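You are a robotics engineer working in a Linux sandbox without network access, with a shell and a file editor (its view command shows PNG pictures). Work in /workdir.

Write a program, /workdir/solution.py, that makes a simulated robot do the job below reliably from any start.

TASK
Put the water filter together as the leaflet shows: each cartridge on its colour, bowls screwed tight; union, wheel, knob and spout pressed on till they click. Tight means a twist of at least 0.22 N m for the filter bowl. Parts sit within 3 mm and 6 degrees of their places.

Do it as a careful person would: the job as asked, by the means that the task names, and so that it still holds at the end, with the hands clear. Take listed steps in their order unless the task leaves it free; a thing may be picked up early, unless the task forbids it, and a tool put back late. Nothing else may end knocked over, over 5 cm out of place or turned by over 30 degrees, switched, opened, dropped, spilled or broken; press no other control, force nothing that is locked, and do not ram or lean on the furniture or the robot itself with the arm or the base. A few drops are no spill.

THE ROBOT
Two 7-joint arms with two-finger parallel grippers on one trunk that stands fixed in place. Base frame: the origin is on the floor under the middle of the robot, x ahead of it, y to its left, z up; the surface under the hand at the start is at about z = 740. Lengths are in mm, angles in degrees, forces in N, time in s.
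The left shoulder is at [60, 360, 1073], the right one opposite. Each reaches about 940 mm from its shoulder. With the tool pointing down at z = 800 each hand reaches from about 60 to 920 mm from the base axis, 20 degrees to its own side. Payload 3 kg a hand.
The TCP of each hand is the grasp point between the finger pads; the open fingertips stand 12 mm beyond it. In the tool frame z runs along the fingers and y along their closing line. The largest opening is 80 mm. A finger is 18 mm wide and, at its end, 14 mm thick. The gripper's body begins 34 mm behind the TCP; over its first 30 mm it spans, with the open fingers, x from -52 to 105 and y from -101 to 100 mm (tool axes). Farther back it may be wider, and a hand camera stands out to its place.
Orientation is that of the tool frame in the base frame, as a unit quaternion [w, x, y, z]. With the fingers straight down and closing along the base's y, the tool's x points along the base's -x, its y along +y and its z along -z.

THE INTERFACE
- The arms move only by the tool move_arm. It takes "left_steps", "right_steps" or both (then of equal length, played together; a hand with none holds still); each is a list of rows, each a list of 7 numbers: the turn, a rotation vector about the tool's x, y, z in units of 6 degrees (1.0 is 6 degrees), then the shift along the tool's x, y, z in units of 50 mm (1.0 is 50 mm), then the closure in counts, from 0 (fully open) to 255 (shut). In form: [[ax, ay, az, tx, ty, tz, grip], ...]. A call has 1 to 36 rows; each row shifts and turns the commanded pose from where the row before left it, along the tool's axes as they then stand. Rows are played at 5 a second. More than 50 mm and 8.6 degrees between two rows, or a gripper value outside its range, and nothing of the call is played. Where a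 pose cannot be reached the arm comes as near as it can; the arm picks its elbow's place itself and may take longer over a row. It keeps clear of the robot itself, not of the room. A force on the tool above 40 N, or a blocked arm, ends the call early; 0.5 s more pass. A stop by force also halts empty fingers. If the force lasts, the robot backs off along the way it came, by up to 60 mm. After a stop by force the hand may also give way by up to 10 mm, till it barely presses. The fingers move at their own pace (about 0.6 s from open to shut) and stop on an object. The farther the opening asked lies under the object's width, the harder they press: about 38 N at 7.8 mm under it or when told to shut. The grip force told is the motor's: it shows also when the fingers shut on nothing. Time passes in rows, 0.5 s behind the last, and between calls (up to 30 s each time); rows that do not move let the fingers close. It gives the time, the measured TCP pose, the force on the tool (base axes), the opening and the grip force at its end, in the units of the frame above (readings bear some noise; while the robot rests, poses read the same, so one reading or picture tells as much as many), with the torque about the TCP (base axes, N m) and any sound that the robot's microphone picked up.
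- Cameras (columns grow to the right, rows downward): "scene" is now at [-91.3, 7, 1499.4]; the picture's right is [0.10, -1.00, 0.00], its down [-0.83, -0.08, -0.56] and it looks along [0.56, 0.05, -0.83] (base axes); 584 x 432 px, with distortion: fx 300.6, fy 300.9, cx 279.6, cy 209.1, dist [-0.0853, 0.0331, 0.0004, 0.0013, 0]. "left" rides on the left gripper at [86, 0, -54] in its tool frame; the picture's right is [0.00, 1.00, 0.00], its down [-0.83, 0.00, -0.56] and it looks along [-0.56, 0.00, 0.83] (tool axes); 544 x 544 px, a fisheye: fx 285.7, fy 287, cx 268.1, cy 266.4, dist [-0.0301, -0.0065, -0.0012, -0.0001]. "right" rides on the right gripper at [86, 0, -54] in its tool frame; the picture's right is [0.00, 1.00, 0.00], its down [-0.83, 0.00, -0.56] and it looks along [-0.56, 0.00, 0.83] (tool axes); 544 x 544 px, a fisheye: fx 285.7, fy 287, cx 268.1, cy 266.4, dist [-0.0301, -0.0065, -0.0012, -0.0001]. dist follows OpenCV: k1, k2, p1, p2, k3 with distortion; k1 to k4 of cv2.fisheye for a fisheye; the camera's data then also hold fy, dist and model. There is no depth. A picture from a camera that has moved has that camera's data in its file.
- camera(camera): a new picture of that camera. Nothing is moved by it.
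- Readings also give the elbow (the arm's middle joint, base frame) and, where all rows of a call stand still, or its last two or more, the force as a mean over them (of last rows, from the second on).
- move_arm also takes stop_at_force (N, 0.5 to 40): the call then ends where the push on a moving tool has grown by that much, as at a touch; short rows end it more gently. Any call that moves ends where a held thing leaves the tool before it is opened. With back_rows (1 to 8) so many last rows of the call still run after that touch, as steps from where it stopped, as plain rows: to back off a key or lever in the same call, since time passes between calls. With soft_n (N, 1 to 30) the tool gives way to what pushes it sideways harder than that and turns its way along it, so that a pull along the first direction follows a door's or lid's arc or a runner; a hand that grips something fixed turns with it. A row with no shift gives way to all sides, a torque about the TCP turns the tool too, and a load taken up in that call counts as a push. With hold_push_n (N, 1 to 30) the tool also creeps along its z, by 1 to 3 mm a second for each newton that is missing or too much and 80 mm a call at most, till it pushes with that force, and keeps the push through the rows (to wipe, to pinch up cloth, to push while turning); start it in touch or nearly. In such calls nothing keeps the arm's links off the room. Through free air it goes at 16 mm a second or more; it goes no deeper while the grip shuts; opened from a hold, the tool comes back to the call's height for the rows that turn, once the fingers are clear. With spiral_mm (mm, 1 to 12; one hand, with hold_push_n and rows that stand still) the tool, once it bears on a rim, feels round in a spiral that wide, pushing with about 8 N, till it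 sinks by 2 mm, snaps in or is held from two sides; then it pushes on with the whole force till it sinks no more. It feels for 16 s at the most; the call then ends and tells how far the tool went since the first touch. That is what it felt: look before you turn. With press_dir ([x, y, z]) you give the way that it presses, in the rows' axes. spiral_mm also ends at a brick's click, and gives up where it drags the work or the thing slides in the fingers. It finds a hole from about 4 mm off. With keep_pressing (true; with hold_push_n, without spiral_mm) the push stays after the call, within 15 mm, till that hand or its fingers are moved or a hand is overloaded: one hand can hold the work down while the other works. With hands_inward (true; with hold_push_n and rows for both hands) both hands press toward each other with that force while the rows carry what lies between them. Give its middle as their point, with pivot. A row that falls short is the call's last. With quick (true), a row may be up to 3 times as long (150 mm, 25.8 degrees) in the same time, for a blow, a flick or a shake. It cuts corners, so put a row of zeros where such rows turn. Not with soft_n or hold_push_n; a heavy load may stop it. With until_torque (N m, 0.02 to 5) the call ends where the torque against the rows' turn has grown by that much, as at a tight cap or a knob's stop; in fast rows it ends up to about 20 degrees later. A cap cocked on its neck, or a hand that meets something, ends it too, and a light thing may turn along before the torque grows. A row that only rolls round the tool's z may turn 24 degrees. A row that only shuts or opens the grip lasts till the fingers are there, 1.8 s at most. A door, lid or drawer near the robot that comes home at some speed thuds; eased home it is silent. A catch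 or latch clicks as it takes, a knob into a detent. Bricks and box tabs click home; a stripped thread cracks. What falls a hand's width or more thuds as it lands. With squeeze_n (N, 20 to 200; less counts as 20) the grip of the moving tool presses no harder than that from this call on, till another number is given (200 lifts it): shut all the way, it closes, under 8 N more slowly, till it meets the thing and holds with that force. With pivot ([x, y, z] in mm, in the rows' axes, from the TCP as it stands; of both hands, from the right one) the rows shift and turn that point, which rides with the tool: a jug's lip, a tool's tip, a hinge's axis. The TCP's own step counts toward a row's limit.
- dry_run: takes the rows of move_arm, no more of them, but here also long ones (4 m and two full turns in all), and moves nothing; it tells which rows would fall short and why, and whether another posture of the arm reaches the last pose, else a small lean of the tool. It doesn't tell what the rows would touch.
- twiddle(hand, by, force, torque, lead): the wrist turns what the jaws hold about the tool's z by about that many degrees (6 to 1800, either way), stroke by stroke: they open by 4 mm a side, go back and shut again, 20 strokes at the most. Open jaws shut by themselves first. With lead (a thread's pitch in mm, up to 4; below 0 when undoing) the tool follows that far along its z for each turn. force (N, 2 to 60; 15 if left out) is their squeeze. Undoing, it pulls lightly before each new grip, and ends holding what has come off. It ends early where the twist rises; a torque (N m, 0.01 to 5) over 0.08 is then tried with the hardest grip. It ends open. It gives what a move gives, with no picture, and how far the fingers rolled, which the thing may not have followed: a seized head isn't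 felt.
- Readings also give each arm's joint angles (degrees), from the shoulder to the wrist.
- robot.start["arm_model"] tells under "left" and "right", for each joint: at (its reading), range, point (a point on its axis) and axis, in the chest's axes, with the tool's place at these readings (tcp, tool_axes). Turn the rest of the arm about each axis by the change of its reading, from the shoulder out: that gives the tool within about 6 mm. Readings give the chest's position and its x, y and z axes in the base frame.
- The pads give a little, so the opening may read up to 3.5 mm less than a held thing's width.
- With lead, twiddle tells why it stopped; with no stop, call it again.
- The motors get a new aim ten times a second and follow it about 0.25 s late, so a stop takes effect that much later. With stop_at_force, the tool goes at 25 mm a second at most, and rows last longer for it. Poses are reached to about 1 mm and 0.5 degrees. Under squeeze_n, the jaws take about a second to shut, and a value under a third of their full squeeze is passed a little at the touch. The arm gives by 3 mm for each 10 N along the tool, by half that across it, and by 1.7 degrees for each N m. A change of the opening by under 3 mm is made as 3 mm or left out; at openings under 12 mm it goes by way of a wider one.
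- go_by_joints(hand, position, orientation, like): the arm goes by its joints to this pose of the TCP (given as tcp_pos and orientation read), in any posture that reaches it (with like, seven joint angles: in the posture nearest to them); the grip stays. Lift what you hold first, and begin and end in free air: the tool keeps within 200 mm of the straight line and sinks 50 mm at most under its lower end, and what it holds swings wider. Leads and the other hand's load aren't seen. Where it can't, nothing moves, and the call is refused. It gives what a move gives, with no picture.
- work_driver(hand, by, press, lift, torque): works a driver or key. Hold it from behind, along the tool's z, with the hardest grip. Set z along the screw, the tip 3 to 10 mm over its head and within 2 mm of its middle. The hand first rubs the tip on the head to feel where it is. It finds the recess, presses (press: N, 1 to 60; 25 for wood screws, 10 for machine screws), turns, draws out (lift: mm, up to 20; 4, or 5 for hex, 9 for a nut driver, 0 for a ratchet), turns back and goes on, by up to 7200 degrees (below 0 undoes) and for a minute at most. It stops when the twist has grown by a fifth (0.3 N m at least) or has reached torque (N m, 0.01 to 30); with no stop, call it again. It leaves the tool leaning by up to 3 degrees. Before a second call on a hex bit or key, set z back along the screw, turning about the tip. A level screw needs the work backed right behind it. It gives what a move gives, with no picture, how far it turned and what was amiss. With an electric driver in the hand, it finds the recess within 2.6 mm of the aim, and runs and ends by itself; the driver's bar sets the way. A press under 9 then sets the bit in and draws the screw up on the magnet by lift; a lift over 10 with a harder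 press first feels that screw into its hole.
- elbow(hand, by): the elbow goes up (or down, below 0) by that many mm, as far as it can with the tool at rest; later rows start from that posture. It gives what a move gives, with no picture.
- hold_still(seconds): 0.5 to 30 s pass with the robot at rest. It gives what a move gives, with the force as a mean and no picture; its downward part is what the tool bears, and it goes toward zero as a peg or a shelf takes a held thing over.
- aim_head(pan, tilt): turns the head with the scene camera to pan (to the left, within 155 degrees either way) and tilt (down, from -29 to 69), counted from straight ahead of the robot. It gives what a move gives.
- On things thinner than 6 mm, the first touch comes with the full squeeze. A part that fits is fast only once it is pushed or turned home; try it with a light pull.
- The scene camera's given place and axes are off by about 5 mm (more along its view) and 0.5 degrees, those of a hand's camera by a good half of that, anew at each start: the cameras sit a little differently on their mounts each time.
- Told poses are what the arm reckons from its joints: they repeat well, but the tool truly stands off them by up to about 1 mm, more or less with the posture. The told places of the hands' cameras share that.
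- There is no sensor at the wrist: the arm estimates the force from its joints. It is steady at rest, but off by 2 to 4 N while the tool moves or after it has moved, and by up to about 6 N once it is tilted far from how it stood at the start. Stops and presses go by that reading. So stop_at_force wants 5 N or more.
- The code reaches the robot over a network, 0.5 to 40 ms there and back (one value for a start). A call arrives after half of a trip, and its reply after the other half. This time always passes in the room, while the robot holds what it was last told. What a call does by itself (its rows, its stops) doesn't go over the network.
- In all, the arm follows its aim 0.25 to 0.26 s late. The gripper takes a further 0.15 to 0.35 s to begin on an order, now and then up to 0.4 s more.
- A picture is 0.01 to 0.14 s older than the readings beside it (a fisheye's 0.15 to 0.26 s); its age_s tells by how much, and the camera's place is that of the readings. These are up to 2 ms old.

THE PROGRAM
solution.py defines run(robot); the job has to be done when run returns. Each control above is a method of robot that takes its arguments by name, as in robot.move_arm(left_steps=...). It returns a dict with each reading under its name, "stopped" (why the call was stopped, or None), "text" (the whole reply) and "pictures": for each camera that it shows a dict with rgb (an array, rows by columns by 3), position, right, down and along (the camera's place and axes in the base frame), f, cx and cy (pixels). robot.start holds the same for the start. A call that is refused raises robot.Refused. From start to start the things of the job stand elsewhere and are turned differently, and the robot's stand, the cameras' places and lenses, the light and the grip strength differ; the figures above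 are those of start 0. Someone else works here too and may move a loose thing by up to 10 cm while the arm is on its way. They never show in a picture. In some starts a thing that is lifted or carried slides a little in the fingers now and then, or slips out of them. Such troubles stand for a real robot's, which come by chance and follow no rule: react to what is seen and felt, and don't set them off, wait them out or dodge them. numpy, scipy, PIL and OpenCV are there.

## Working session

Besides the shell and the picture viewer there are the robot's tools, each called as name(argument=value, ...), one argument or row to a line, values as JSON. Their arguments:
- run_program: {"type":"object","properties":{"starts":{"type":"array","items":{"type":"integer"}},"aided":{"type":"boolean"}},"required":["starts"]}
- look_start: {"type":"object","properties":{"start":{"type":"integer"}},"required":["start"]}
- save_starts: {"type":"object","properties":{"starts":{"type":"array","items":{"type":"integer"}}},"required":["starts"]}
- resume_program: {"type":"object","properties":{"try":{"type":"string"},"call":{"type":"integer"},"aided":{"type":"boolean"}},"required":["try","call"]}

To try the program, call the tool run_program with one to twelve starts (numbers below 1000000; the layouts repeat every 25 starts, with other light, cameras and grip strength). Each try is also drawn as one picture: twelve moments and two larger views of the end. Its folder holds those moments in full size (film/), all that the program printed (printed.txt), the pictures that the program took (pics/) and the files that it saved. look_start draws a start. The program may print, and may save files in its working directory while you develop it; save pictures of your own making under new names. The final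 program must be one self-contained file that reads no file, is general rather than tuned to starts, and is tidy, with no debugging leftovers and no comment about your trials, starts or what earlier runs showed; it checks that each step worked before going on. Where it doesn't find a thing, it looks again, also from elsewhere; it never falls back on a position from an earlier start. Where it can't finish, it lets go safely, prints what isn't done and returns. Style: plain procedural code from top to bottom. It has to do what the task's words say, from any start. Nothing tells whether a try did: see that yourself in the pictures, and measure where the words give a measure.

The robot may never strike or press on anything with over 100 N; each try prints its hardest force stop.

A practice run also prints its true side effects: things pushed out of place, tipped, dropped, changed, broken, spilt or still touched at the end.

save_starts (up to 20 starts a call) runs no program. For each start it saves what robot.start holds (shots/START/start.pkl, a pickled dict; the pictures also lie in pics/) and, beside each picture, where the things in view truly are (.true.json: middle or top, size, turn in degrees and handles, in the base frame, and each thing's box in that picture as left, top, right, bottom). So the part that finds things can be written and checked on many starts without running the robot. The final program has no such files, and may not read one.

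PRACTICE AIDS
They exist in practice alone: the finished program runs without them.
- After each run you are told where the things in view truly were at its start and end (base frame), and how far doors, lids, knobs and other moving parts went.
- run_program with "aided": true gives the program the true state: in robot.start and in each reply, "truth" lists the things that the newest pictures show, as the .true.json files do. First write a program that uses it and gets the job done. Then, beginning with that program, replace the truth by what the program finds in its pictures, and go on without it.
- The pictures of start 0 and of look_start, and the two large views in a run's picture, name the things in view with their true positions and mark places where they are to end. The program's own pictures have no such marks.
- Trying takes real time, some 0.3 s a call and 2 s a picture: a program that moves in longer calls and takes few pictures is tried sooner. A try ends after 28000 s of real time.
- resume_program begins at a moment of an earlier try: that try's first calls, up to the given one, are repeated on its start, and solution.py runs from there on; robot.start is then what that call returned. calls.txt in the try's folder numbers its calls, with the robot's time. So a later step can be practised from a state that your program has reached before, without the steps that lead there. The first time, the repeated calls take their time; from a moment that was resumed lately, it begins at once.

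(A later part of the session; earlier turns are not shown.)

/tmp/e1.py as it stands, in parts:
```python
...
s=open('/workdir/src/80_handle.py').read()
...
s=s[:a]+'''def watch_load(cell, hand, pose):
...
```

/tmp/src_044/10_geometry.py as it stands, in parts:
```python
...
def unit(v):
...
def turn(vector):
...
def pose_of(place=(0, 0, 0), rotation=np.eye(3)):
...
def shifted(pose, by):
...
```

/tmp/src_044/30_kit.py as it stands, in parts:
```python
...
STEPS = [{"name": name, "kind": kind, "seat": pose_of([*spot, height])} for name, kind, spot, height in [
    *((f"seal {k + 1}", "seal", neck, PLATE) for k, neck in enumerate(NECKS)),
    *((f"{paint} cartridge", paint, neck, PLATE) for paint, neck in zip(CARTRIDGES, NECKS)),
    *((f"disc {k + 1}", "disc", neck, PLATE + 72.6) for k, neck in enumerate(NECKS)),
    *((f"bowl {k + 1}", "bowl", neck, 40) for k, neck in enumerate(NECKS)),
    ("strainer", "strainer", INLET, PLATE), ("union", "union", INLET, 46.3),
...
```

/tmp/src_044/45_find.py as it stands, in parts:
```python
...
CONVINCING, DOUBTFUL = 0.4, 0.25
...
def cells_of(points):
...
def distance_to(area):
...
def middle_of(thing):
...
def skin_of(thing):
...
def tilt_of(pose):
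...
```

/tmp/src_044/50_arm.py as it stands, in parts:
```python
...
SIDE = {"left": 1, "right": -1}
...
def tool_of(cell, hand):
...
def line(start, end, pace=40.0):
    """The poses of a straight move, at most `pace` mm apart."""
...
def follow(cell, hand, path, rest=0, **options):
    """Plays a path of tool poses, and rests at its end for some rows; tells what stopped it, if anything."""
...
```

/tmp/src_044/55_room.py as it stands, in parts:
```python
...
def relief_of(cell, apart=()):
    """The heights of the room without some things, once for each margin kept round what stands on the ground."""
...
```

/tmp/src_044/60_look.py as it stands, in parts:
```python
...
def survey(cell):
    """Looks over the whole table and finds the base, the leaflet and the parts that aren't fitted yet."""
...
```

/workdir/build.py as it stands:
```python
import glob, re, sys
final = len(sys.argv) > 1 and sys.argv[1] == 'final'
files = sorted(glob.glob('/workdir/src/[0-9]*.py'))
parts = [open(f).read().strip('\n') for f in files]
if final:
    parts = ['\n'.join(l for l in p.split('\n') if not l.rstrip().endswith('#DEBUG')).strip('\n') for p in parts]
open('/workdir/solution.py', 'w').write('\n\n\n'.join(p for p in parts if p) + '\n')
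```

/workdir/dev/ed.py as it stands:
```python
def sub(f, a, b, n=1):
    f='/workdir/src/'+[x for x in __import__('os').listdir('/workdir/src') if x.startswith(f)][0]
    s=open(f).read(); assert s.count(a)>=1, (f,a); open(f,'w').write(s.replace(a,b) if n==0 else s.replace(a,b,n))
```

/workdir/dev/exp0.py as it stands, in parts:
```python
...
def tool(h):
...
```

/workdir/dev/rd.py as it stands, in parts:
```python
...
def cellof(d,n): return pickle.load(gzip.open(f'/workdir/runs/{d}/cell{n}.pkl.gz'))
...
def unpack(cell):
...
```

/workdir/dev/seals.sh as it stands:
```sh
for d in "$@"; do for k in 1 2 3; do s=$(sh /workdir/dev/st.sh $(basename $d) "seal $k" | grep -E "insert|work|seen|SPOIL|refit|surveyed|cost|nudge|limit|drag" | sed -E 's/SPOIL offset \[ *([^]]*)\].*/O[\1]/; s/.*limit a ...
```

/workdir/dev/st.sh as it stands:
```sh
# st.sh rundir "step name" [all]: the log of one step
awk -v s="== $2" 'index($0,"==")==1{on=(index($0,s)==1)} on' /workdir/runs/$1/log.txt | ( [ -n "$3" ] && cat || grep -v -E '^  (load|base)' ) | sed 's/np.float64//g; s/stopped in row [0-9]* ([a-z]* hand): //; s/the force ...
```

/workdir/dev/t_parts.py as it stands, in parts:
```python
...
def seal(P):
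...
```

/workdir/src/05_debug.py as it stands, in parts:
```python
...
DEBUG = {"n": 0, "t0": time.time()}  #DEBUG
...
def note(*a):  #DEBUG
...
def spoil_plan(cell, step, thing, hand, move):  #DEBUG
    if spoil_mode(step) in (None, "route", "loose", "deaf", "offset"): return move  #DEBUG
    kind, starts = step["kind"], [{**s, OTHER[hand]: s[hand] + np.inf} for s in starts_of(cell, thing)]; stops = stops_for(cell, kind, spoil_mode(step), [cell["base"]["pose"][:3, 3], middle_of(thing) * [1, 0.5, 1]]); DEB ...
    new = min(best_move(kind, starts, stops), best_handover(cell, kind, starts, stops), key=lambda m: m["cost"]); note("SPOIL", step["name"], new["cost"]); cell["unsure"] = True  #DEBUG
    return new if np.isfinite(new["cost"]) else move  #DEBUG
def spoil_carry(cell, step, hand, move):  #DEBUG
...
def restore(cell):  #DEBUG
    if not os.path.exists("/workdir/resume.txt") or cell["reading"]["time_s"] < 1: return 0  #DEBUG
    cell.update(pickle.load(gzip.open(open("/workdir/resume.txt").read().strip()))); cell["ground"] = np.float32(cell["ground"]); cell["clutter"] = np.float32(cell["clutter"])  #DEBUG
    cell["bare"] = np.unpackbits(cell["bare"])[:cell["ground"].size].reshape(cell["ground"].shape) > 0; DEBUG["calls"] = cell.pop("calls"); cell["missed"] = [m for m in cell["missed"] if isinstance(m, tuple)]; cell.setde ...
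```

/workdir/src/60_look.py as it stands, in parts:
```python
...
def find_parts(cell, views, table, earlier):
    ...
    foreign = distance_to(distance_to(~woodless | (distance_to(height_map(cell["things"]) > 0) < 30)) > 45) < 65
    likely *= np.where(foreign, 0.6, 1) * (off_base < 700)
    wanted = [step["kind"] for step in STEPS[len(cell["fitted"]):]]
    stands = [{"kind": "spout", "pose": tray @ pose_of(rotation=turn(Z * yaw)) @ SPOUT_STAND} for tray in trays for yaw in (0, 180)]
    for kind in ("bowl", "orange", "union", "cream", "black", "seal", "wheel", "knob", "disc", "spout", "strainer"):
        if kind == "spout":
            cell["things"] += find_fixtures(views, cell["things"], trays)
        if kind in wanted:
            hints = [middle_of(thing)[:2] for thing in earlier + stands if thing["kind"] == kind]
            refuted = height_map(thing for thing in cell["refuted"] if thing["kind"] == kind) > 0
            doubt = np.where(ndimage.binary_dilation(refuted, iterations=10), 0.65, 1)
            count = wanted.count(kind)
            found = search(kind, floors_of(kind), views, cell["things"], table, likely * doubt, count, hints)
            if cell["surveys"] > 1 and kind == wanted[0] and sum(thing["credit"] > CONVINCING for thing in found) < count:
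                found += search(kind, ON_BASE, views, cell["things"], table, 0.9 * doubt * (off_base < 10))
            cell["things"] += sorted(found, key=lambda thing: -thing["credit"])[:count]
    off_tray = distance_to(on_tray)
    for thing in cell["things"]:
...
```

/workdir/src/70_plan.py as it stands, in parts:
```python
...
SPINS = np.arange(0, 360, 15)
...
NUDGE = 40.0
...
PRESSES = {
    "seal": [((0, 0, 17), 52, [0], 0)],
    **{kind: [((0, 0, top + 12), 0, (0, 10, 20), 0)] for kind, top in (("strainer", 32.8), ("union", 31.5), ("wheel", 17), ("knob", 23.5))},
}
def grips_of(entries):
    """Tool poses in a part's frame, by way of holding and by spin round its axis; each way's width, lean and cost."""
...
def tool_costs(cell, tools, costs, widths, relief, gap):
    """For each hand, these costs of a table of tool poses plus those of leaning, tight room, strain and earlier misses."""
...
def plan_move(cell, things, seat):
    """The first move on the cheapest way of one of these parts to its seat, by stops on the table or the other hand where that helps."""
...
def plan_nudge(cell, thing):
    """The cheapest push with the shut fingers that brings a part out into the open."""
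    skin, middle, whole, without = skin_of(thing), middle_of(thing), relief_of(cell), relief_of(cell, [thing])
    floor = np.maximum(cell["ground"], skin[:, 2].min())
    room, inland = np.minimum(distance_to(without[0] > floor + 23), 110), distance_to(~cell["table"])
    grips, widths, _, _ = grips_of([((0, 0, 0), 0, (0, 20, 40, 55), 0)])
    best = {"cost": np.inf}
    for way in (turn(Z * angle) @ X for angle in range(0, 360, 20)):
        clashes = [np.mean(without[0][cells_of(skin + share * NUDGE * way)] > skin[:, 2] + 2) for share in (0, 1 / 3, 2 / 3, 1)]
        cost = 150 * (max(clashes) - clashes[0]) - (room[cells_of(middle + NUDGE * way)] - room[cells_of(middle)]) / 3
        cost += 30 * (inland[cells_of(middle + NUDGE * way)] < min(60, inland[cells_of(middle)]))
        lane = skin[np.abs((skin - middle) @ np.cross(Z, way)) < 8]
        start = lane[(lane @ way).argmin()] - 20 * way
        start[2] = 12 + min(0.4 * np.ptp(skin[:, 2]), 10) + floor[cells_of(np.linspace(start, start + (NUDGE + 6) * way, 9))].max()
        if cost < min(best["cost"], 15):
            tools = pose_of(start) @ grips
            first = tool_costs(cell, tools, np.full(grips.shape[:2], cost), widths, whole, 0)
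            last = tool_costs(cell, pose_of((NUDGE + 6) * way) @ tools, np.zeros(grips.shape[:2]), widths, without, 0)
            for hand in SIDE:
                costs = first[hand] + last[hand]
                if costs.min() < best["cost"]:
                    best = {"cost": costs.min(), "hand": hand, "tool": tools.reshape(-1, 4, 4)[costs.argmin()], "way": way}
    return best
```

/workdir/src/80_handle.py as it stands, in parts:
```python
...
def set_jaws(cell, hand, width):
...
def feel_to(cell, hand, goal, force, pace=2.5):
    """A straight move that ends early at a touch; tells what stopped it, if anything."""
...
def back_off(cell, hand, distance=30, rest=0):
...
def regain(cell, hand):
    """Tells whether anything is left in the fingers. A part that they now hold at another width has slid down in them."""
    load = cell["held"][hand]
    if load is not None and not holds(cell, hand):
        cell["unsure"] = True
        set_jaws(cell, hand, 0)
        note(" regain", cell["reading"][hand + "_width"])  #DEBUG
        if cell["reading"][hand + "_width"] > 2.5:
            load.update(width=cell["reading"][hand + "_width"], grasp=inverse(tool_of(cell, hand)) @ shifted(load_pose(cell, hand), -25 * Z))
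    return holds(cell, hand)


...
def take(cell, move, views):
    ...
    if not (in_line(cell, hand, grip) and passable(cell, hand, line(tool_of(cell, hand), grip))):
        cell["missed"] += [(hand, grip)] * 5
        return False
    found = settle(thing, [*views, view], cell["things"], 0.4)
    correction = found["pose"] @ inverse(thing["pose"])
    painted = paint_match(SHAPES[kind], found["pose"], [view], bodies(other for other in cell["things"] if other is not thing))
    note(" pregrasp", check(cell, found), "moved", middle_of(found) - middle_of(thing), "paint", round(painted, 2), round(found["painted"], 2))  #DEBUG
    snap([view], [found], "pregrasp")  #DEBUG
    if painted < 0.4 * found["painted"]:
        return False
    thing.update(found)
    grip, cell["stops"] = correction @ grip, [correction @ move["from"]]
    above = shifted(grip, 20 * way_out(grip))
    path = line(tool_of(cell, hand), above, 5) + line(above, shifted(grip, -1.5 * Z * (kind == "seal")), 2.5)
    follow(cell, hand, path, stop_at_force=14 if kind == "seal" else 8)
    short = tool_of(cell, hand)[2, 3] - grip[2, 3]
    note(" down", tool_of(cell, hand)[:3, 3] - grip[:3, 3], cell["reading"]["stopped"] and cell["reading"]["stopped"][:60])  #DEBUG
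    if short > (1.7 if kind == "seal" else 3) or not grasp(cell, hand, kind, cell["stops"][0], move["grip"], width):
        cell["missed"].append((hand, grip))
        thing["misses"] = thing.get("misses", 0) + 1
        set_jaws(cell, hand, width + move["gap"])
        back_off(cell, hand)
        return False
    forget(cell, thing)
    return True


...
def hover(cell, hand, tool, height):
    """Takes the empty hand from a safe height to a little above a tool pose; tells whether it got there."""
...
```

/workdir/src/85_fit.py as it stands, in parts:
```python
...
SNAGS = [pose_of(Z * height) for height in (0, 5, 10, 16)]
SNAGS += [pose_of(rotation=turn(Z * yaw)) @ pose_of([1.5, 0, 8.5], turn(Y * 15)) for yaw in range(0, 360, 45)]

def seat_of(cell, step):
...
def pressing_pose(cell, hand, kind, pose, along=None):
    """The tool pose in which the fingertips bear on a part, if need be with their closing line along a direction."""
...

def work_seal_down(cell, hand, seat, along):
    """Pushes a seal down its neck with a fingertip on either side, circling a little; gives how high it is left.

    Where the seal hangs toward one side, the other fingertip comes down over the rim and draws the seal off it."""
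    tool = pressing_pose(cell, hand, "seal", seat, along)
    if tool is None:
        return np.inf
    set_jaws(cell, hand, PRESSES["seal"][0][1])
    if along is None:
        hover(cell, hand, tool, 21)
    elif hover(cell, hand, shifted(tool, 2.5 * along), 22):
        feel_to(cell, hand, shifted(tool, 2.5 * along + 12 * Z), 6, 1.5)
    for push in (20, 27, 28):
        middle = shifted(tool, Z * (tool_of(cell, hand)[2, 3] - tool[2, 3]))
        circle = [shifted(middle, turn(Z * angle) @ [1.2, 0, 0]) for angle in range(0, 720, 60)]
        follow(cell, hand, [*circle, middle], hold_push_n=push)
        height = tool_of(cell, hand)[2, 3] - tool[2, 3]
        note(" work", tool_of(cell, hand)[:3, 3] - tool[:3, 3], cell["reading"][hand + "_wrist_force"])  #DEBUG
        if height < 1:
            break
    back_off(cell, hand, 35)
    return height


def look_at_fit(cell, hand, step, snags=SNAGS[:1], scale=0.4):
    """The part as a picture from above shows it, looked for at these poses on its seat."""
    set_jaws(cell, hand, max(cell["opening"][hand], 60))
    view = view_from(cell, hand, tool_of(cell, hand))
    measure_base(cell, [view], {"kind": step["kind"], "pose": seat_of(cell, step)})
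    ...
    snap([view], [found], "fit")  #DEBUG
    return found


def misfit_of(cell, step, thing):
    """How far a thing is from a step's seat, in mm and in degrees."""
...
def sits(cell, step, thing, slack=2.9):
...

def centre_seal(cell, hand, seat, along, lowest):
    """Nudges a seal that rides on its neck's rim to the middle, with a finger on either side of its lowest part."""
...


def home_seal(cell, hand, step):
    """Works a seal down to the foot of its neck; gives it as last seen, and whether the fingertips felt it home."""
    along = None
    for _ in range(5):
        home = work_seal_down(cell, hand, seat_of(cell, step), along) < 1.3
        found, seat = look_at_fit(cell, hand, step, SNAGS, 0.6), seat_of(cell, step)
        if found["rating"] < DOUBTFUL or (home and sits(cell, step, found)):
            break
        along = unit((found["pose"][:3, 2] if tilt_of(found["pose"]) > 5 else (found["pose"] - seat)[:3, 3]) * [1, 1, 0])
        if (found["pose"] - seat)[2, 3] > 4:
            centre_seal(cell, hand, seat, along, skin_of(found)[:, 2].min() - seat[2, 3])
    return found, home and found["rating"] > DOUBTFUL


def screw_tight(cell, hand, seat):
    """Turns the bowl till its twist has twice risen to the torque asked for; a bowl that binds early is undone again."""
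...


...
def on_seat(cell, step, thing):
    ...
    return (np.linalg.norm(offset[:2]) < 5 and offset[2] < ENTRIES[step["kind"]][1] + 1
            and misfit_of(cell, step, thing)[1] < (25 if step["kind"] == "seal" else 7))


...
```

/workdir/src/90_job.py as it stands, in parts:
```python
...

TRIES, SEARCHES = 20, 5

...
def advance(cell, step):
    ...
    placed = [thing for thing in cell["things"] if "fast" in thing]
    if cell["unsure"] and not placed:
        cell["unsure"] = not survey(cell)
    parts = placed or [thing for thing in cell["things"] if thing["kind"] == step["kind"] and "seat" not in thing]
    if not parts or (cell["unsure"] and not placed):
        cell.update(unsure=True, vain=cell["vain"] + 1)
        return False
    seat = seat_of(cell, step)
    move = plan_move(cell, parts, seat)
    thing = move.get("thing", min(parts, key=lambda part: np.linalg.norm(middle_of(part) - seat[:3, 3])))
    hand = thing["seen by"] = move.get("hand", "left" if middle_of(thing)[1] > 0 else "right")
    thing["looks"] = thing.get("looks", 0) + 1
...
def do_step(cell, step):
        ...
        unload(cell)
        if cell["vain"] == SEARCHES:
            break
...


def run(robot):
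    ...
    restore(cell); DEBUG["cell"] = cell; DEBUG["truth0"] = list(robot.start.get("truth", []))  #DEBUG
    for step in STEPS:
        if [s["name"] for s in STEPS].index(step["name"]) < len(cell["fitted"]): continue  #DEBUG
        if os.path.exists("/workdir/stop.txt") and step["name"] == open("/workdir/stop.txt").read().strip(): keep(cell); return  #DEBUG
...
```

View /tmp/m.png

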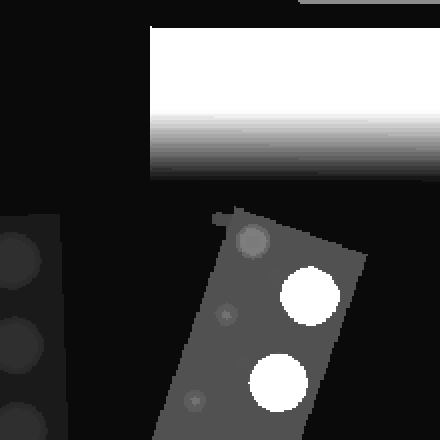

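```bash
cd /workdir; W=3000 sh dev/seals.sh runs/045_start81 | sed -n 2p | cut -c480-1500; sh dev/st.sh 045_start81 "seal 2" all | grep -v "^  *base\|^leaf\|^bowl\|^orange\|^union\|^cream\|^black\|^wheel\|^knob\|^disc\|^spout\|^strain" | sed -n 22,62p
```

```text
it 4.3 -0.8 (r0.29 d3.5 t16/28) -1.7 (r0.32 d7.6 t1/29) -1.2 (r0.36 d4.6 t20/28) 17.4 17.4 16.4 (r0.43 d4.7 t15/7) 5.3 4.9 4.9 (r0.46 d3.3 t11/13) TAKE I18.4 16. 8.4 3.5 (r0.46 d1.5 t0/0) !40 3.8 3.6 3.6 (r0.51 d2.1 t1/0) 12.7 12.7 12.7 (r0.52 d0.5 t0/0) 3.2 3.1 3.1 (r0.53 d1.5 t1/0) 3.2 3.1 3.1 (r0.50 d1.7 t1/0) nudge inf None SURVEY nudge inf None SURVEY nudge inf None SURVEY nudge inf None SURVEY nudge inf None SURVEY nudge inf None SURVEY nudge inf None SURVEY nudge inf None SURVEY nudge inf None SURVEY nudge inf None SURVEY nudge inf None SURVEY nudge inf None SURVEY nudge inf None 
 work [ 0.5 -1.9 -1.5] [-4.2, 2.7, 18.7]
 seen [ 0.9 -1.4 8.1] r0.40 d4.8 t22/28 21.5
 work [-0.2 0.7 0.4] [-8.1, 8.9, 19.9]
 seen [ 0.8 -1.3 8.4] r0.36 d4.5 t20/28 19.5
 work [1.1 0.6 0.7] [-6.1, 8.4, 18.7]
 seen [ 1. -1.2 8.3] r0.37 d4.9 t20/28 20.0
inspect left seal r0.53 d1.7 t29/28
seal 2 left cost 3.5 lean 0.0 seat t 648.9 806
 pregrasp r0.56 d1.2 t29/28 moved [ 0.6 -0.1 0.1] paint 0.8 0.8
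 down [ 0.1 0. -1.3] None
 shut 4.1 32.7 of 3.9
 watch [ 90 -24 290] 6.1 1.0 0.0
 ! move_arm None the held thing left the tool; the commanded pose is now the measured one
 blocked 25.1 the held thing left the tool; the comman
 regain 0.0
 regain 0.0
 regain 0.0
seal ['r0.59 d0.6 t0/0 c0.59', 'r0.05 d53.3 t10/0 c0.05']
seal ['r0.57 d1.2 t27/27 c0.51', 'r0.07 d43.3 t1/27 c0.06']
surveyed call 543 775.8 995
inspect left seal r0.72 d1.0 t1/0
seal 2 left cost 2.9 lean 0.0 seat t 818.8 1025
 pregrasp r0.65 d1.0 t1/0 moved [-0.1 -0.1 0. ] paint 0.8 0.9
 down [0.7 0. 0. ] None
 shut 4.1 33.2 of 3.9
 watch [ 45 -24 290] 7.3 1.0 0.1
 side [ 0.1 1. -0.1] 0.7
 load [-0.5 0.1 -0.3] [-0.2 -0.9 -0. ] 0.5
 load [-0.4 0.2 -0.1] [ 0.3 -1.6 -0. ] 0.5
 load is r0.00 d1.4 t1/1 w 4.1
 insert [ 0.3 0.4 22.7] [0.3, 0.8, 1.5] 0
 side [ 0. 1.2 -0.2] 0.7
 load [0.1 0.1 0.3] [-0.3 0.5 0. ] 0.5
 load [0.2 0. 0.2] [-0.6 0.7 -0. ] 0.5
 load is r0.00 d1.2 t1/1 w 4.1
 insert [-0.2 0.1 22.9] [0.2, 1.2, -1.6] 0
 ! move_arm None it sank and bears again, or is held from two sides; the commanded pose is now the measured one
 spiral [-0.1 1.6 16.7] it sank and bears again, or is held from two sides; the commanded pose is now the measured one
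 seen [ 0.4 -1.9 9. ] r0.43 d13.6 t13/11 13.5
 seen [ 0.5 -1.7 9.1] r0.45 d13.4 t15/11 14.5
 seen [ 0.9 -1.7 8.6] r0.48 d13.8 t15/11 15.4
```

```bash
cd /workdir/dev; cat > /tmp/e.py <<'E'
from ed import sub
# paint check only once
sub('80','''    if painted < 0.4 * found["painted"]:
        return False
    thing.update(found)
''','''    if painted < 0.4 * found["painted"] and not thing.get("doubted"):
        thing["doubted"] = True
        return False
    thing.update(found)
''')
# seal recovery
sub('85','''    Where the seal hangs toward one side, the other fingertip comes down over the rim and draws the seal off it."""''','''    Where the seal hangs toward one side, a fingertip first comes down on its high side and draws that off the rim."""''')
sub('85','''    elif hover(cell, hand, shifted(tool, 2.5 * along), 22):
        feel_to(cell, hand, shifted(tool, 2.5 * along + 12 * Z), 6, 1.5)
''','''    elif hover(cell, hand, shifted(tool, 9 * along), 29):
        feel_to(cell, hand, shifted(tool, 9 * along + 11 * Z), 6, 2)
        note(" touch", tool_of(cell, hand)[:3, 3] - tool[:3, 3], along)  #DEBUG
        follow(cell, hand, line(tool_of(cell, hand), shifted(tool_of(cell, hand), -9 * along), 0.7), hold_push_n=10)
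        note(" drag", tool_of(cell, hand)[:3, 3] - tool[:3, 3], cell["reading"][hand + "_wrist_force"])  #DEBUG
''')
sub('85','''        if (found["pose"] - seat)[2, 3] > 4:
            centre_seal''','''        if (found["pose"] - seat)[2, 3] > 4 and tilt_of(found["pose"]) < 20:
            centre_seal''')
sub('85','''SNAGS += [pose_of(rotation=turn(Z * yaw)) @ pose_of([1.5, 0, 8.5], turn(Y * 15)) for yaw in range(0, 360, 45)]''',
'''SNAGS += [pose_of(rotation=turn(Z * yaw)) @ pose_of([aside, 0, height], turn(Y * tilt))
          for aside, height, tilt in ((1.5, 8.5, 15), (2, 13, 27)) for yaw in range(0, 360, 30)]''')
sub('90','''    for step in STEPS:
        if [s["name"]''','''    if os.path.exists("/workdir/exp.txt"): exec(open("/workdir/exp.txt").read(), globals(), {"cell": cell}); return  #DEBUG
    for step in STEPS:
        if [s["name"]''')
E
python - < /tmp/e.py; cd ..; python build.py; for s in 78 81 83 87; do grep -n "camera" runs/045_start$s/calls.txt | sed -n 44,47p | tr '\n' ' '; echo; done; sh dev/st.sh 045_start78 "seal 1" | grep -m1 cost;  sh dev/st.sh 045_start83 "seal 1" | grep -m1 cost;  sh dev/st.sh 045_start87 "seal 1" | grep -m1 cost; sed -n 138,165p runs/045_start78/calls.txt | tr '\n' ';' | cut -c1-900
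```

```text
146:146 216.2 s camera 161:161 237.9 s camera 179:179 261.3 s camera 197:197 284.6 s camera 
147:147 228.1 s camera 163:163 250.8 s camera 181:181 274.2 s camera 186:186 286.9 s camera 
145:145 208.0 s camera 161:161 231.4 s camera 179:179 254.1 s camera 197:197 277.0 s camera 
148:148 225.8 s camera 165:165 251.3 s camera 183:183 274.9 s camera 201:201 298.2 s camera 
seal 1 left cost 2.5 lean 0.0 seat t 194.8 285
seal 1 left cost 2.5 lean 0.0 seat t 186.5 219
seal 1 left cost 2.5 lean 0.0 seat t 201.9 334
138 204.9 s move_arm;139 205.0 s dry_run;140 208.5 s move_arm;141 208.5 s camera;142 209.2 s dry_run;143 213.1 s move_arm;144 215.9 s move_arm;145 215.9 s camera;146 216.2 s camera;147 218.8 s move_arm;148 220.1 s move_arm;149 221.5 s move_arm;150 223.1 s move_arm;151 223.1 s dry_run;152 227.1 s move_arm;153 227.2 s dry_run;154 228.4 s move_arm;155 229.8 s move_arm;156 232.9 s move_arm;157 234.5 s move_arm;158 235.8 s move_arm;159 235.9 s dry_run;160 237.8 s move_arm;161 237.9 s camera;162 239.7 s move_arm;163 239.8 s dry_run;164 240.9 s move_arm;165 243.5 s move_arm;
```

```bash
cd /workdir/dev; cat > /tmp/e.py <<'E'
import re
f='/workdir/src/85_fit.py'; s=open(f).read()
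a=s.index('def work_seal_down'); b=s.index('def look_at_fit')
s=s[:a]+'''def work_seal_down(cell, hand, seat, seal):
    """Pushes a seal down its neck with a fingertip on either side, circling a little; gives how high it is left.

    Where its high side lies over the rim, one fingertip first comes down on that and draws it outward."""
    cocked = tilt_of(seal["pose"]) > 5
    low_side = unit((seal["pose"][:3, 2] if cocked else (seal["pose"] - seat)[:3, 3]) * [1, 1, 0])
    tool = pressing_pose(cell, hand, "seal", seat, low_side if cocked or cell["snags"] else None)
    if tool is None:
        return np.inf
    set_jaws(cell, hand, PRESSES["seal"][0][1])
    if not (cocked or cell["snags"]) or skin_of(seal)[:, 2].max() < seat[2, 3] + 20:
        hover(cell, hand, tool, 21)
    elif hover(cell, hand, shifted(tool, 9 * low_side), 29):
        feel_to(cell, hand, shifted(tool, 9 * low_side + 11 * Z), 6, 2)
        note(" touch", tool_of(cell, hand)[:3, 3] - tool[:3, 3], low_side)  #DEBUG
        follow(cell, hand, line(tool_of(cell, hand), shifted(tool_of(cell, hand), -9 * low_side), 0.7), hold_push_n=10)
        note(" drag", tool_of(cell, hand)[:3, 3] - tool[:3, 3], cell["reading"][hand + "_wrist_force"])  #DEBUG
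    for push in (20, 27, 28):
        middle = shifted(tool, Z * (tool_of(cell, hand)[2, 3] - tool[2, 3]))
        circle = [shifted(middle, turn(Z * angle) @ [1.2, 0, 0]) for angle in range(0, 720, 60)]
        follow(cell, hand, [*circle, middle], hold_push_n=push)
        height = tool_of(cell, hand)[2, 3] - tool[2, 3]
        note(" work", tool_of(cell, hand)[:3, 3] - tool[:3, 3], cell["reading"][hand + "_wrist_force"])  #DEBUG
        if height < 1:
            break
    back_off(cell, hand, 35)
    return height


'''+s[b:]
a=s.index('def centre_seal'); b=s.index('def screw_tight')
s=s[:a]+'''def home_seal(cell, hand, step):
    """Works a seal down to the foot of its neck; gives it as last seen, and whether the fingertips felt it home."""
    found, home = look_at_fit(cell, hand, step, SNAGS, 0.6), False
    for cell["snags"] in range(5):
        if found["rating"] < DOUBTFUL or (home and sits(cell, step, found)):
            break
        home = work_seal_down(cell, hand, seat_of(cell, step), found) < 1.3
        found = look_at_fit(cell, hand, step, SNAGS, 0.6)
    return found, home and found["rating"] > DOUBTFUL


'''+s[b:]
s=s.replace('def work_seal_down(cell, hand, seat, seal):','def work_seal_down(cell, hand, seat, seal, snagged):').replace('cocked or cell["snags"]','cocked or snagged').replace('for cell["snags"] in range(5):','for attempt in range(5):').replace('seat_of(cell, step), found) < 1.3','seat_of(cell, step), found, attempt > 0) < 1.3')
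open(f,'w').write(s)
E
python - < /tmp/e.py; cd ..; python build.py; rm spoil.txt; echo "runs/045_start78/cellS1.pkl.gz" | sed 's#^#/workdir/#' > resume.txt; cat > exp.txt <<'E'
cell["opening"]["left"] = 60; cell["refits"] = 0
home_seal(cell, "left", STEPS[0])
print(open("log.txt").read()[-1800:])
E
```

```text
(no output)
```

resume_program(
  try="045_start78",
  call=161,
  aided=true,
)

```text
start 78: the program ran to its end; ended at 263 s after 17 calls; force stops 0; side effects: none; picture: runs/046_start78/film.png
truly, at the start (base frame, mm): filter base middle [530.0, 81.0, 770.0], turned 160.0 degrees; bowl seal middle [467.0, 307.0, 758.0], turned -88.0 degrees; sediment cartridge middle [536.0, 490.0, 790.0], turned 15.0 degrees; centring disc middle [479.0, 408.0, 759.0], turned -14.0 degrees; bowl seal middle [552.0, 310.0, 758.0], turned -88.0 degrees; carbon cartridge middle [568.0, 561.0, 759.0], turned 4.0 degrees; centring disc middle [560.0, 406.0, 759.0], turned 96.0 degrees; bowl seal middle [637.0, 314.0, 758.0], turned -88.0 degrees; mineral cartridge middle [444.0, 480.0, 790.0], turned -125.0 degrees; centring disc middle [707.0, 511.0, 751.0], turned 108.0 degrees; inlet strainer middle [483.0, 238.0, 747.0], turned 7.0 degrees; filter bowl middle [632.0, -150.0, 776.0], turned 173.0 degrees; filter bowl middle [661.0, -361.0, 776.0], turned -150.0 degrees; filter bowl middle [564.0, -294.0, 777.0], turned 112.0 degrees; hose union middle [370.0, 432.0, 764.0], turned 170.0 degrees; month wheel middle [413.0, -154.0, 756.0], turned -58.0 degrees
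truly, at the end (base frame, mm): filter base middle [530.0, 81.0, 770.0], turned 160.0 degrees; bowl seal middle [469.0, 307.0, 758.0], turned -88.0 degrees; sediment cartridge middle [537.0, 492.0, 790.0], turned 16.0 degrees; centring disc middle [481.0, 410.0, 759.0], turned -15.0 degrees; bowl seal middle [554.0, 311.0, 758.0], turned -87.0 degrees; carbon cartridge middle [568.0, 561.0, 759.0], turned 4.0 degrees; centring disc middle [562.0, 409.0, 759.0], turned 96.0 degrees; bowl seal middle [607.0, 22.0, 778.0], turned -106.0 degrees; mineral cartridge middle [445.0, 482.0, 790.0], turned -124.0 degrees; centring disc middle [707.0, 511.0, 751.0], turned 108.0 degrees; inlet strainer middle [483.0, 238.0, 747.0], turned 7.0 degrees; filter bowl middle [632.0, -150.0, 776.0], turned 173.0 degrees; filter bowl middle [661.0, -361.0, 776.0], turned -150.0 degrees; filter bowl middle [564.0, -294.0, 777.0], turned 112.0 degrees; hose union middle [372.0, 433.0, 764.0], turned 169.0 degrees; month wheel middle [413.0, -154.0, 756.0], turned -58.0 degrees
  base [0.6 1.2 0.2] -0.4 [0.65, 0.65, 0.65]
 seen [-0.3 -2.2 12.8] r0.56 d1.5 t29/29 29.2
 touch [-4.  -7.7 23.4] [-0.5 -0.9  0. ]
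 drag [-1.4 -3.  16.9] [-3.3, -4.1, 9.6]
 work [1.6 0.2 2.2] [-1.6, -3.7, 15.7]
 work [ 1.4  0.3 -0.9] [-3.5, 0.2, 27.3]
   ! short left [ -3.2  -0.9 -14.3] [ 0.1 -0.9  0.1] [608.7  21.1 826.7] [20.2, 37.9, 12.0, 105.2, -11.8, 38.5, 4.2] ] left joints allow a turn about the tool's z of: [240.0, -150.0] chest position: [0.2, -0.0, 1073.1] chest axes: [[1.0, 0.0, -0.0001], [0.0, 1.0, 0.0], [0.0001, 0.0, 1.0]] head pan, tilt: [5.7, 51.0]
  base [-0.   0.5 -0.1] 0.1 [0.68, 0.69, 0.68]
 seen [0.6 0.1 0.1] r0.69 d1.1 t2/0 1.6
```

```bash
cd /workdir; cat > exp.txt <<'E'
cell["opening"]["left"] = 60; cell["refits"] = 0
home_seal(cell, "left", STEPS[0])
print("".join(l[:90].rstrip() + "\n" for l in open("log.txt") if not l.startswith("  base") and "short" not in l))
E
python - <<'E'
import re
f='/workdir/src/05_debug.py'; s=open(f).read()
s=s.replace('gzip.open(open("/workdir/resume.txt").read().strip())','gzip.open(open("/workdir/resume.txt").read().strip().replace("*", os.getcwd().split("start")[-1].split("/")[0]))')
open(f,'w').write(s)
E
python build.py; echo '/workdir/runs/045_start*/cellS1.pkl.gz' > resume.txt
```

```text
(no output)
```

resume_program(
  try="045_start83",
  call=161,
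  aided=true,
)

```text
start 83: the program ran to its end; ended at 317 s after 56 calls; force stops 2, the hardest at 82 N; side effects: none; picture: runs/047_start83/film.png
truly, at the start (base frame, mm): filter base middle [406.0, 86.0, 770.0], turned 49.0 degrees; bowl seal middle [380.0, 313.0, 758.0], turned -90.0 degrees; sediment cartridge middle [488.0, 573.0, 758.0], turned -179.0 degrees; centring disc middle [389.0, 470.0, 759.0], turned 46.0 degrees; bowl seal middle [465.0, 313.0, 758.0], turned -90.0 degrees; carbon cartridge middle [567.0, 471.0, 790.0], turned -161.0 degrees; centring disc middle [292.0, 337.0, 759.0], turned -150.0 degrees; bowl seal middle [550.0, 313.0, 758.0], turned -90.0 degrees; mineral cartridge middle [281.0, 491.0, 790.0], turned 146.0 degrees; centring disc middle [550.0, 391.0, 760.0], turned -90.0 degrees; inlet strainer middle [612.0, 364.0, 747.0], turned 85.0 degrees; filter bowl middle [454.0, -252.0, 777.0], turned -102.0 degrees; filter bowl middle [572.0, -159.0, 776.0], turned 132.0 degrees; filter bowl middle [460.0, -147.0, 776.0], turned -177.0 degrees; hose union middle [315.0, 421.0, 764.0], turned -52.0 degrees; month wheel middle [278.0, -243.0, 756.0], turned 174.0 degrees
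truly, at the end (base frame, mm): filter base middle [406.0, 87.0, 770.0], turned 48.0 degrees; bowl seal middle [383.0, 313.0, 758.0], turned -90.0 degrees; sediment cartridge middle [488.0, 573.0, 758.0], turned -179.0 degrees; centring disc middle [392.0, 470.0, 759.0], turned 46.0 degrees; bowl seal middle [468.0, 313.0, 758.0], turned -90.0 degrees; carbon cartridge middle [570.0, 472.0, 790.0], turned -161.0 degrees; centring disc middle [296.0, 336.0, 759.0], turned -150.0 degrees; bowl seal middle [322.0, 37.0, 778.0], turned -162.0 degrees; mineral cartridge middle [284.0, 490.0, 790.0], turned 145.0 degrees; centring disc middle [552.0, 391.0, 760.0], turned -89.0 degrees; inlet strainer middle [618.0, 371.0, 747.0], turned 86.0 degrees; filter bowl middle [454.0, -252.0, 777.0], turned -102.0 degrees; filter bowl middle [572.0, -159.0, 776.0], turned 132.0 degrees; filter bowl middle [460.0, -147.0, 776.0], turned -177.0 degrees; hose union middle [317.0, 420.0, 764.0], turned -52.0 degrees; month wheel middle [278.0, -243.0, 756.0], turned 174.0 degrees
 seen [-2.4  1.4 13. ] r0.61 d1.7 t28/29 28.0
 touch [-6.1  6.1 21.4] [-0.7  0.7  0. ]
 drag [-0.   0.6  9.5] [-1.2, -0.6, -0.2]
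 work [ 1.6 -0.3 -0.5] [-0.6, 5.7, 17.6]
 seen [ 2.9 -3.1 13. ] r0.54 d1.5 t29/28 28.5
 touch [ 7.2 -5.2 24.7] [ 0.8 -0.6  0. ]
 drag [ 3.2 -1.8 18.5] [2.5, -4.9, 9.4]
 work [ 2.2 -1.1 17.9] [6.3, -2.6, 21.4]
 work [ 1.5 -0.7 18.1] [11.7, -3.3, 25.3]
   ! move_arm None stopped in row 6 (left hand): the force on the tool passed its limit at
 work [-3.7  2.2 13.2] [-0.7, -0.5, 0.1]
 seen [-0.4 -0.3 15. ] r0.56 d1.7 t2/4 2.4
 touch [-8.1 -4.9 13.7] [-0.8 -0.6  0. ]
 drag [-1.6 -1.3 12.5] [-6.8, -2.7, 8.4]
 work [-1.8 -1.1  4.5] [-13.7, -2.4, 19.8]
 work [-1.7 -1.1  4.4] [-19.8, -4.2, 24.7]
   ! move_arm None stopped in row 2 (left hand): the force on the tool passed its limit at
 work [-1.4 -0.9  4.8] [-4.9, -1.5, 3.2]
 seen [ 0.9 -1.3  9.3] r0.64 d1.9 t13/12 12.5
 touch [ 6.   5.4 16.2] [0.7 0.7 0. ]
 drag [ 1.7  1.4 13.3] [2.0, 7.1, 10.4]
 work [-1.1 -1.2 -0.7] [-1.6, 2.0, 18.5]
 seen [ 0.5 -1.1 -0.1] r0.69 d1.4 t2/0 2.0
```

resume_program(
  try="045_start87",
  call=165,
  aided=true,
)

```text
start 87: the program ran to its end; ended at 299 s after 31 calls; force stops 1, the hardest at 40 N; side effects: none; picture: runs/048_start87/film.png
truly, at the start (base frame, mm): filter base middle [327.0, -40.0, 770.0], turned -78.0 degrees; bowl seal middle [380.0, 213.0, 758.0], turned -90.0 degrees; sediment cartridge middle [305.0, 466.0, 758.0], turned 8.0 degrees; centring disc middle [402.0, 312.0, 759.0], turned 5.0 degrees; bowl seal middle [465.0, 213.0, 758.0], turned -90.0 degrees; carbon cartridge middle [663.0, 387.0, 758.0], turned 95.0 degrees; centring disc middle [281.0, 152.0, 752.0], turned -20.0 degrees; bowl seal middle [550.0, 213.0, 758.0], turned -90.0 degrees; mineral cartridge middle [522.0, 390.0, 790.0], turned 15.0 degrees; centring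 disc middle [575.0, 280.0, 759.0], turned -172.0 degrees; inlet strainer middle [343.0, 156.0, 756.0], turned -69.0 degrees; filter bowl middle [548.0, -473.0, 775.0], turned -135.0 degrees; filter bowl middle [420.0, -474.0, 775.0], turned -164.0 degrees; filter bowl middle [432.0, -381.0, 776.0], turned -171.0 degrees; hose union middle [276.0, 243.0, 764.0], turned 48.0 degrees; month wheel middle [358.0, -335.0, 756.0], turned -80.0 degrees
truly, at the end (base frame, mm): filter base middle [325.0, -39.0, 770.0], turned -77.0 degrees; bowl seal middle [381.0, 212.0, 758.0], turned -90.0 degrees; sediment cartridge middle [305.0, 466.0, 758.0], turned 8.0 degrees; centring disc middle [403.0, 309.0, 760.0], turned 3.0 degrees; bowl seal middle [466.0, 212.0, 758.0], turned -90.0 degrees; carbon cartridge middle [663.0, 387.0, 758.0], turned 95.0 degrees; centring disc middle [281.0, 153.0, 751.0], turned -17.0 degrees; bowl seal middle [333.0, 58.0, 778.0], turned -81.0 degrees; mineral cartridge middle [525.0, 386.0, 790.0], turned 15.0 degrees; centring disc middle [577.0, 277.0, 759.0], turned -170.0 degrees; inlet strainer middle [343.0, 154.0, 756.0], turned -70.0 degrees; filter bowl middle [548.0, -473.0, 775.0], turned -135.0 degrees; filter bowl middle [420.0, -474.0, 775.0], turned -164.0 degrees; filter bowl middle [432.0, -381.0, 776.0], turned -171.0 degrees; hose union middle [278.0, 241.0, 764.0], turned 48.0 degrees; month wheel middle [358.0, -335.0, 756.0], turned -80.0 degrees
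 seen [-1.9 -1.3  9.3] r0.54 d3.0 t23/25 22.9
 touch [-7.3  5.9 22.7] [-0.8  0.7  0. ]
 drag [-1.7  1.6 20.8] [-6.6, 6.0, 7.7]
 work [ 2.9 -0.8 12.9] [-0.8, 5.6, 18.7]
 work [ 2.5 -0.6 13.3] [5.5, 5.1, 26.5]
 work [ 2.3 -0.4 13.2] [10.8, 7.5, 28.1]
 seen [-1.5 -1.3  9.4] r0.60 d3.4 t20/22 20.0
 touch [-5.7  6.8 21.5] [-0.6  0.8  0. ]
 drag [ 0.6  0.4 18.5] [-3.1, 3.9, 4.9]
   ! move_arm None stopped in row 4 (left hand): the force on the tool passed its limit at
 work [ 1.2 -0.7 12.2] [0.4, 2.8, 2.0]
 work [ 1.6 -1.1 -0.7] [-2.8, 2.4, 27.1]
 seen [-1.  -0.6  0.1] r0.64 d0.8 t1/0 1.3
```

resume_program(
  try="045_start81",
  call=163,
  aided=true,
)

```text
start 81: the program ran to its end; ended at 291 s after 28 calls; force stops 1, the hardest at 40 N; side effects: none; picture: runs/049_start81/film.png
truly, at the start (base frame, mm): filter base middle [542.0, -27.0, 770.0], turned -85.0 degrees; bowl seal middle [423.0, 223.0, 758.0], turned -92.0 degrees; sediment cartridge middle [513.0, 372.0, 790.0], turned -92.0 degrees; centring disc middle [660.0, 318.0, 751.0], turned -64.0 degrees; bowl seal middle [508.0, 220.0, 758.0], turned -92.0 degrees; carbon cartridge middle [590.0, 347.0, 790.0], turned -162.0 degrees; centring disc middle [450.0, 297.0, 759.0], turned 165.0 degrees; bowl seal middle [593.0, 217.0, 758.0], turned -92.0 degrees; mineral cartridge middle [347.0, 194.0, 790.0], turned 107.0 degrees; centring disc middle [452.0, 382.0, 759.0], turned 21.0 degrees; inlet strainer middle [306.0, 346.0, 747.0], turned -88.0 degrees; filter bowl middle [529.0, -296.0, 777.0], turned 79.0 degrees; filter bowl middle [600.0, -450.0, 776.0], turned -174.0 degrees; filter bowl middle [355.0, -428.0, 777.0], turned 84.0 degrees; hose union middle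 [322.0, 438.0, 757.0], turned -46.0 degrees; month wheel middle [393.0, -227.0, 756.0], turned 42.0 degrees
truly, at the end (base frame, mm): filter base middle [542.0, -27.0, 770.0], turned -85.0 degrees; bowl seal middle [423.0, 223.0, 758.0], turned -92.0 degrees; sediment cartridge middle [514.0, 373.0, 790.0], turned -91.0 degrees; centring disc middle [660.0, 318.0, 751.0], turned -64.0 degrees; bowl seal middle [509.0, 221.0, 758.0], turned -92.0 degrees; carbon cartridge middle [591.0, 349.0, 790.0], turned -161.0 degrees; centring disc middle [451.0, 298.0, 759.0], turned 166.0 degrees; bowl seal middle [563.0, 68.0, 778.0], turned -71.0 degrees; mineral cartridge middle [349.0, 195.0, 790.0], turned 108.0 degrees; centring disc middle [452.0, 383.0, 759.0], turned 22.0 degrees; inlet strainer middle [306.0, 346.0, 747.0], turned -88.0 degrees; filter bowl middle [529.0, -296.0, 777.0], turned 79.0 degrees; filter bowl middle [600.0, -450.0, 776.0], turned -174.0 degrees; filter bowl middle [355.0, -428.0, 777.0], turned 84.0 degrees; hose union middle [322.0, 438.0, 757.0], turned -46.0 degrees; month wheel middle [393.0, -227.0, 756.0], turned 42.0 degrees
 seen [ 3.3  3.  13.1] r0.52 d2.3 t32/33 32.2
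 touch [ 0.8  9.2 24.1] [0.1 1.  0. ]
   ! move_arm None stopped in row 13 (left hand): the force on the tool passed its limit a
 drag [-0.   2.2 17.8] [1.0, -2.0, -2.2]
 work [0.4 0.1 0. ] [-5.5, 3.0, 19.4]
 seen [ 1.   1.7 12.6] r0.64 d0.9 t27/28 27.0
 touch [ 1.9  8.4 22.9] [0.2 1.  0. ]
 drag [ 1.2  1.9 17.7] [-0.1, 6.4, 8.6]
 work [ 0.7 -2.5 -1.3] [-1.7, 3.7, 18.9]
 seen [ 0.4  0.2 -0. ] r0.72 d1.0 t0/0 0.4
```

```bash
cd /workdir; rm -f exp.txt resume.txt; cd dev; cat > /tmp/e.py <<'E'
from ed import sub
sub('85','''    for push in (20, 27, 28):
        middle = shifted(tool, Z * (tool_of(cell, hand)[2, 3] - tool[2, 3]))
''','''    for push in (20, 26, 27):
        middle = tool_of(cell, hand)
''')
sub('85','''        if height < 1:
            break
    back_off(cell, hand, 35)''','''        if height < 1 or (snagged and push > 20):
            break
    back_off(cell, hand, 40)''')
sub('85','''    for attempt in range(5):
        if found["rating"]''','''    for attempt in range(6):
        if found["rating"]''')
sub('85','''            and misfit_of(cell, step, thing)[1] < (25 if step["kind"] == "seal" else 7))''','''            and misfit_of(cell, step, thing)[1] < (36 if step["kind"] == "seal" else 7))''')
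# a part in the way comes first; vain counter
sub('90','''    seat = seat_of(cell, step)
    move = plan_move(cell, parts, seat)
''','''    seat = seat_of(cell, step)
    parts = [part for part in parts if np.linalg.norm((middle_of(part) - seat[:3, 3])[:2]) < 35] or parts
    move = plan_move(cell, parts, seat)
''')
sub('90','''        cell.update(unsure=True, vain=cell["vain"] + 1)
''','''        cell["unsure"] = True
''')
sub('90','''    if cell["unsure"] and not placed:
        cell["unsure"] = not survey(cell)
''','''    if cell["unsure"] and not placed:
        cell.update(unsure=not survey(cell), vain=cell["vain"] + 1)
''')
sub('90','''    back_off(cell, hand)
    spoil_carry''','''    cell["vain"] = 0
    back_off(cell, hand)
    spoil_carry''')
sub('90','''        if cell["vain"] == SEARCHES:''','''        if cell["vain"] >= SEARCHES and cell["unsure"]:''')
sub('90','TRIES, SEARCHES = 20, 5','TRIES, SEARCHES = 20, 6')
sub('60','''            hints = [middle_of(thing)[:2] for thing in earlier + stands if thing["kind"] == kind]
''','''            hints = [middle_of(thing)[:2] for thing in earlier + stands if thing["kind"] == kind]
''')
# nudge with one finger
sub('70','''    """The cheapest push with the shut fingers that brings a part out into the open."""''','''    """The cheapest push that brings a part out into the open, with the shut fingers or with one of the open ones."""''')
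sub('70','''    grips, widths, _, _ = grips_of([((0, 0, 0), 0, (0, 20, 40, 55), 0)])''','''    grips, widths, _, extras = grips_of([((0, 0, 0), 0, (0, 20, 40, 55), 0), *(((0, aside, 0), 80, (0, 25, 50), 3) for aside in (-47, 47))])''')
sub('70','''np.full(grips.shape[:2], cost), widths, whole, 0)''','''cost + extras[:, None] + 0 * SPINS, widths, whole, 0)''')
sub('70','''"tool": tools.reshape(-1, 4, 4)[costs.argmin()], "way": way}''','''"way": way,
                            "tool": tools.reshape(-1, 4, 4)[costs.argmin()], "width": widths[costs.min(1).argmin()]}''')
sub('80','''    set_jaws(cell, hand, 0)
    if hover(cell, hand, push["tool"], 0):''','''    set_jaws(cell, hand, push["width"])
    if hover(cell, hand, push["tool"], 0):''')
E
python - < /tmp/e.py; cat > /tmp/t.py <<'E'
from rd import *
cell=unpack(cellof('045_start78','S10'))
th=[t for t in cell['things'] if t['kind']=='strainer'][0]
t0=time.time(); p=plan_nudge(cell,th); print(round(time.time()-t0,1),p)
if np.isfinite(p['cost']):
    th['pose']=shifted(th['pose'],NUDGE*p['way']); print(plan_move(cell,[th],seat_of(cell,STEPS[12]))['cost'])
E
cd ..; python build.py; cd dev; python - < /tmp/t.py
```

```text
1.0 {'cost': inf}
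```

```bash
cd /workdir/dev; cat > /tmp/t.py <<'E'
from rd import *
cell=unpack(cellof('045_start78','S10'))
thing=[t for t in cell['things'] if t['kind']=='strainer'][0]
skin, middle, whole, without = skin_of(thing), middle_of(thing), relief_of(cell), relief_of(cell, [thing])
floor = np.maximum(cell["ground"], skin[:, 2].min())
room, inland = np.minimum(distance_to(without[0] > floor + 23), 110), distance_to(~cell["table"])
grips, widths, _, extras = grips_of([((0, 0, 0), 0, (0, 20, 40, 55), 0), *(((0, aside, 0), 80, (0, 25, 50), 3) for aside in (-47, 47))])
for ang in range(0,360,20):
    way=turn(Z*ang)@X
    clashes = [np.mean(without[0][cells_of(skin + share * NUDGE * way)] > skin[:, 2] + 2) for share in (0, 1 / 3, 2 / 3, 1)]
    cost = 150 * (max(clashes) - clashes[0]) - (room[cells_of(middle + NUDGE * way)] - room[cells_of(middle)]) / 3
    cost += 30 * (inland[cells_of(middle + NUDGE * way)] < min(60, inland[cells_of(middle)]))
    if cost>15: continue
    lane = skin[np.abs((skin - middle) @ np.cross(Z, way)) < 8]
    out=[]
    for aside in (-7,0,7):
        start = lane[(lane @ way).argmin()] - 18 * way; start+= np.cross(Z,way)*(aside-(start-middle)@np.cross(Z,way))
        start[2] = 12 + min(0.4 * np.ptp(skin[:, 2]), 10) + floor[cells_of(np.linspace(start, start + (NUDGE + 6) * way, 9))].max()
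        tools = pose_of(start) @ grips
        first = tool_costs(cell, tools, cost + extras[:, None] + 0 * SPINS, widths, whole, 0)
        last = tool_costs(cell, pose_of((NUDGE + 6) * way) @ tools, np.zeros(grips.shape[:2]), widths, without, 0)
        out.append([round(float(x),0) for x in (min(first[h].min() for h in SIDE), min((first[h]+last[h]).min() for h in SIDE))])
    print(ang, round(cost), out)
print([ (t['kind'],middle_of(t).round()) for t in cell['things'] if t['kind']=='leaflet'])
E
python - < /tmp/t.py
```

```text
40 -3 [[inf, inf], [inf, inf], [inf, inf]]
60 -6 [[inf, inf], [inf, inf], [inf, inf]]
80 -11 [[inf, inf], [inf, inf], [inf, inf]]
100 -12 [[inf, inf], [inf, inf], [inf, inf]]
120 -8 [[inf, inf], [inf, inf], [inf, inf]]
140 -5 [[inf, inf], [inf, inf], [inf, inf]]
160 0 [[25.0, inf], [20.0, inf], [inf, inf]]
320 9 [[28.0, inf], [15.0, inf], [15.0, inf]]
[('leaflet', array([797., -34., 873.]))]
```

```bash
cd /workdir/dev; sed -i 's/for ang in range(0,360,20)/for ang in range(100,360,10)/; s/for aside in (-7,0,7)/for aside in (-6,-3,0,6)/' /tmp/t.py; python - < /tmp/t.py
```

```text
100 -12 [[inf, inf], [inf, inf], [inf, inf], [inf, inf]]
110 -10 [[inf, inf], [inf, inf], [inf, inf], [inf, inf]]
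120 -8 [[inf, inf], [inf, inf], [inf, inf], [inf, inf]]
130 -6 [[inf, inf], [inf, inf], [inf, inf], [inf, inf]]
140 -5 [[inf, inf], [inf, inf], [inf, inf], [inf, inf]]
150 -2 [[14.0, inf], [17.0, inf], [inf, inf], [inf, inf]]
160 0 [[25.0, inf], [16.0, inf], [20.0, inf], [inf, inf]]
320 9 [[23.0, inf], [18.0, inf], [15.0, inf], [15.0, 61.0]]
330 4 [[inf, inf], [inf, inf], [14.0, inf], [12.0, inf]]
[('leaflet', array([797., -34., 873.]))]
```

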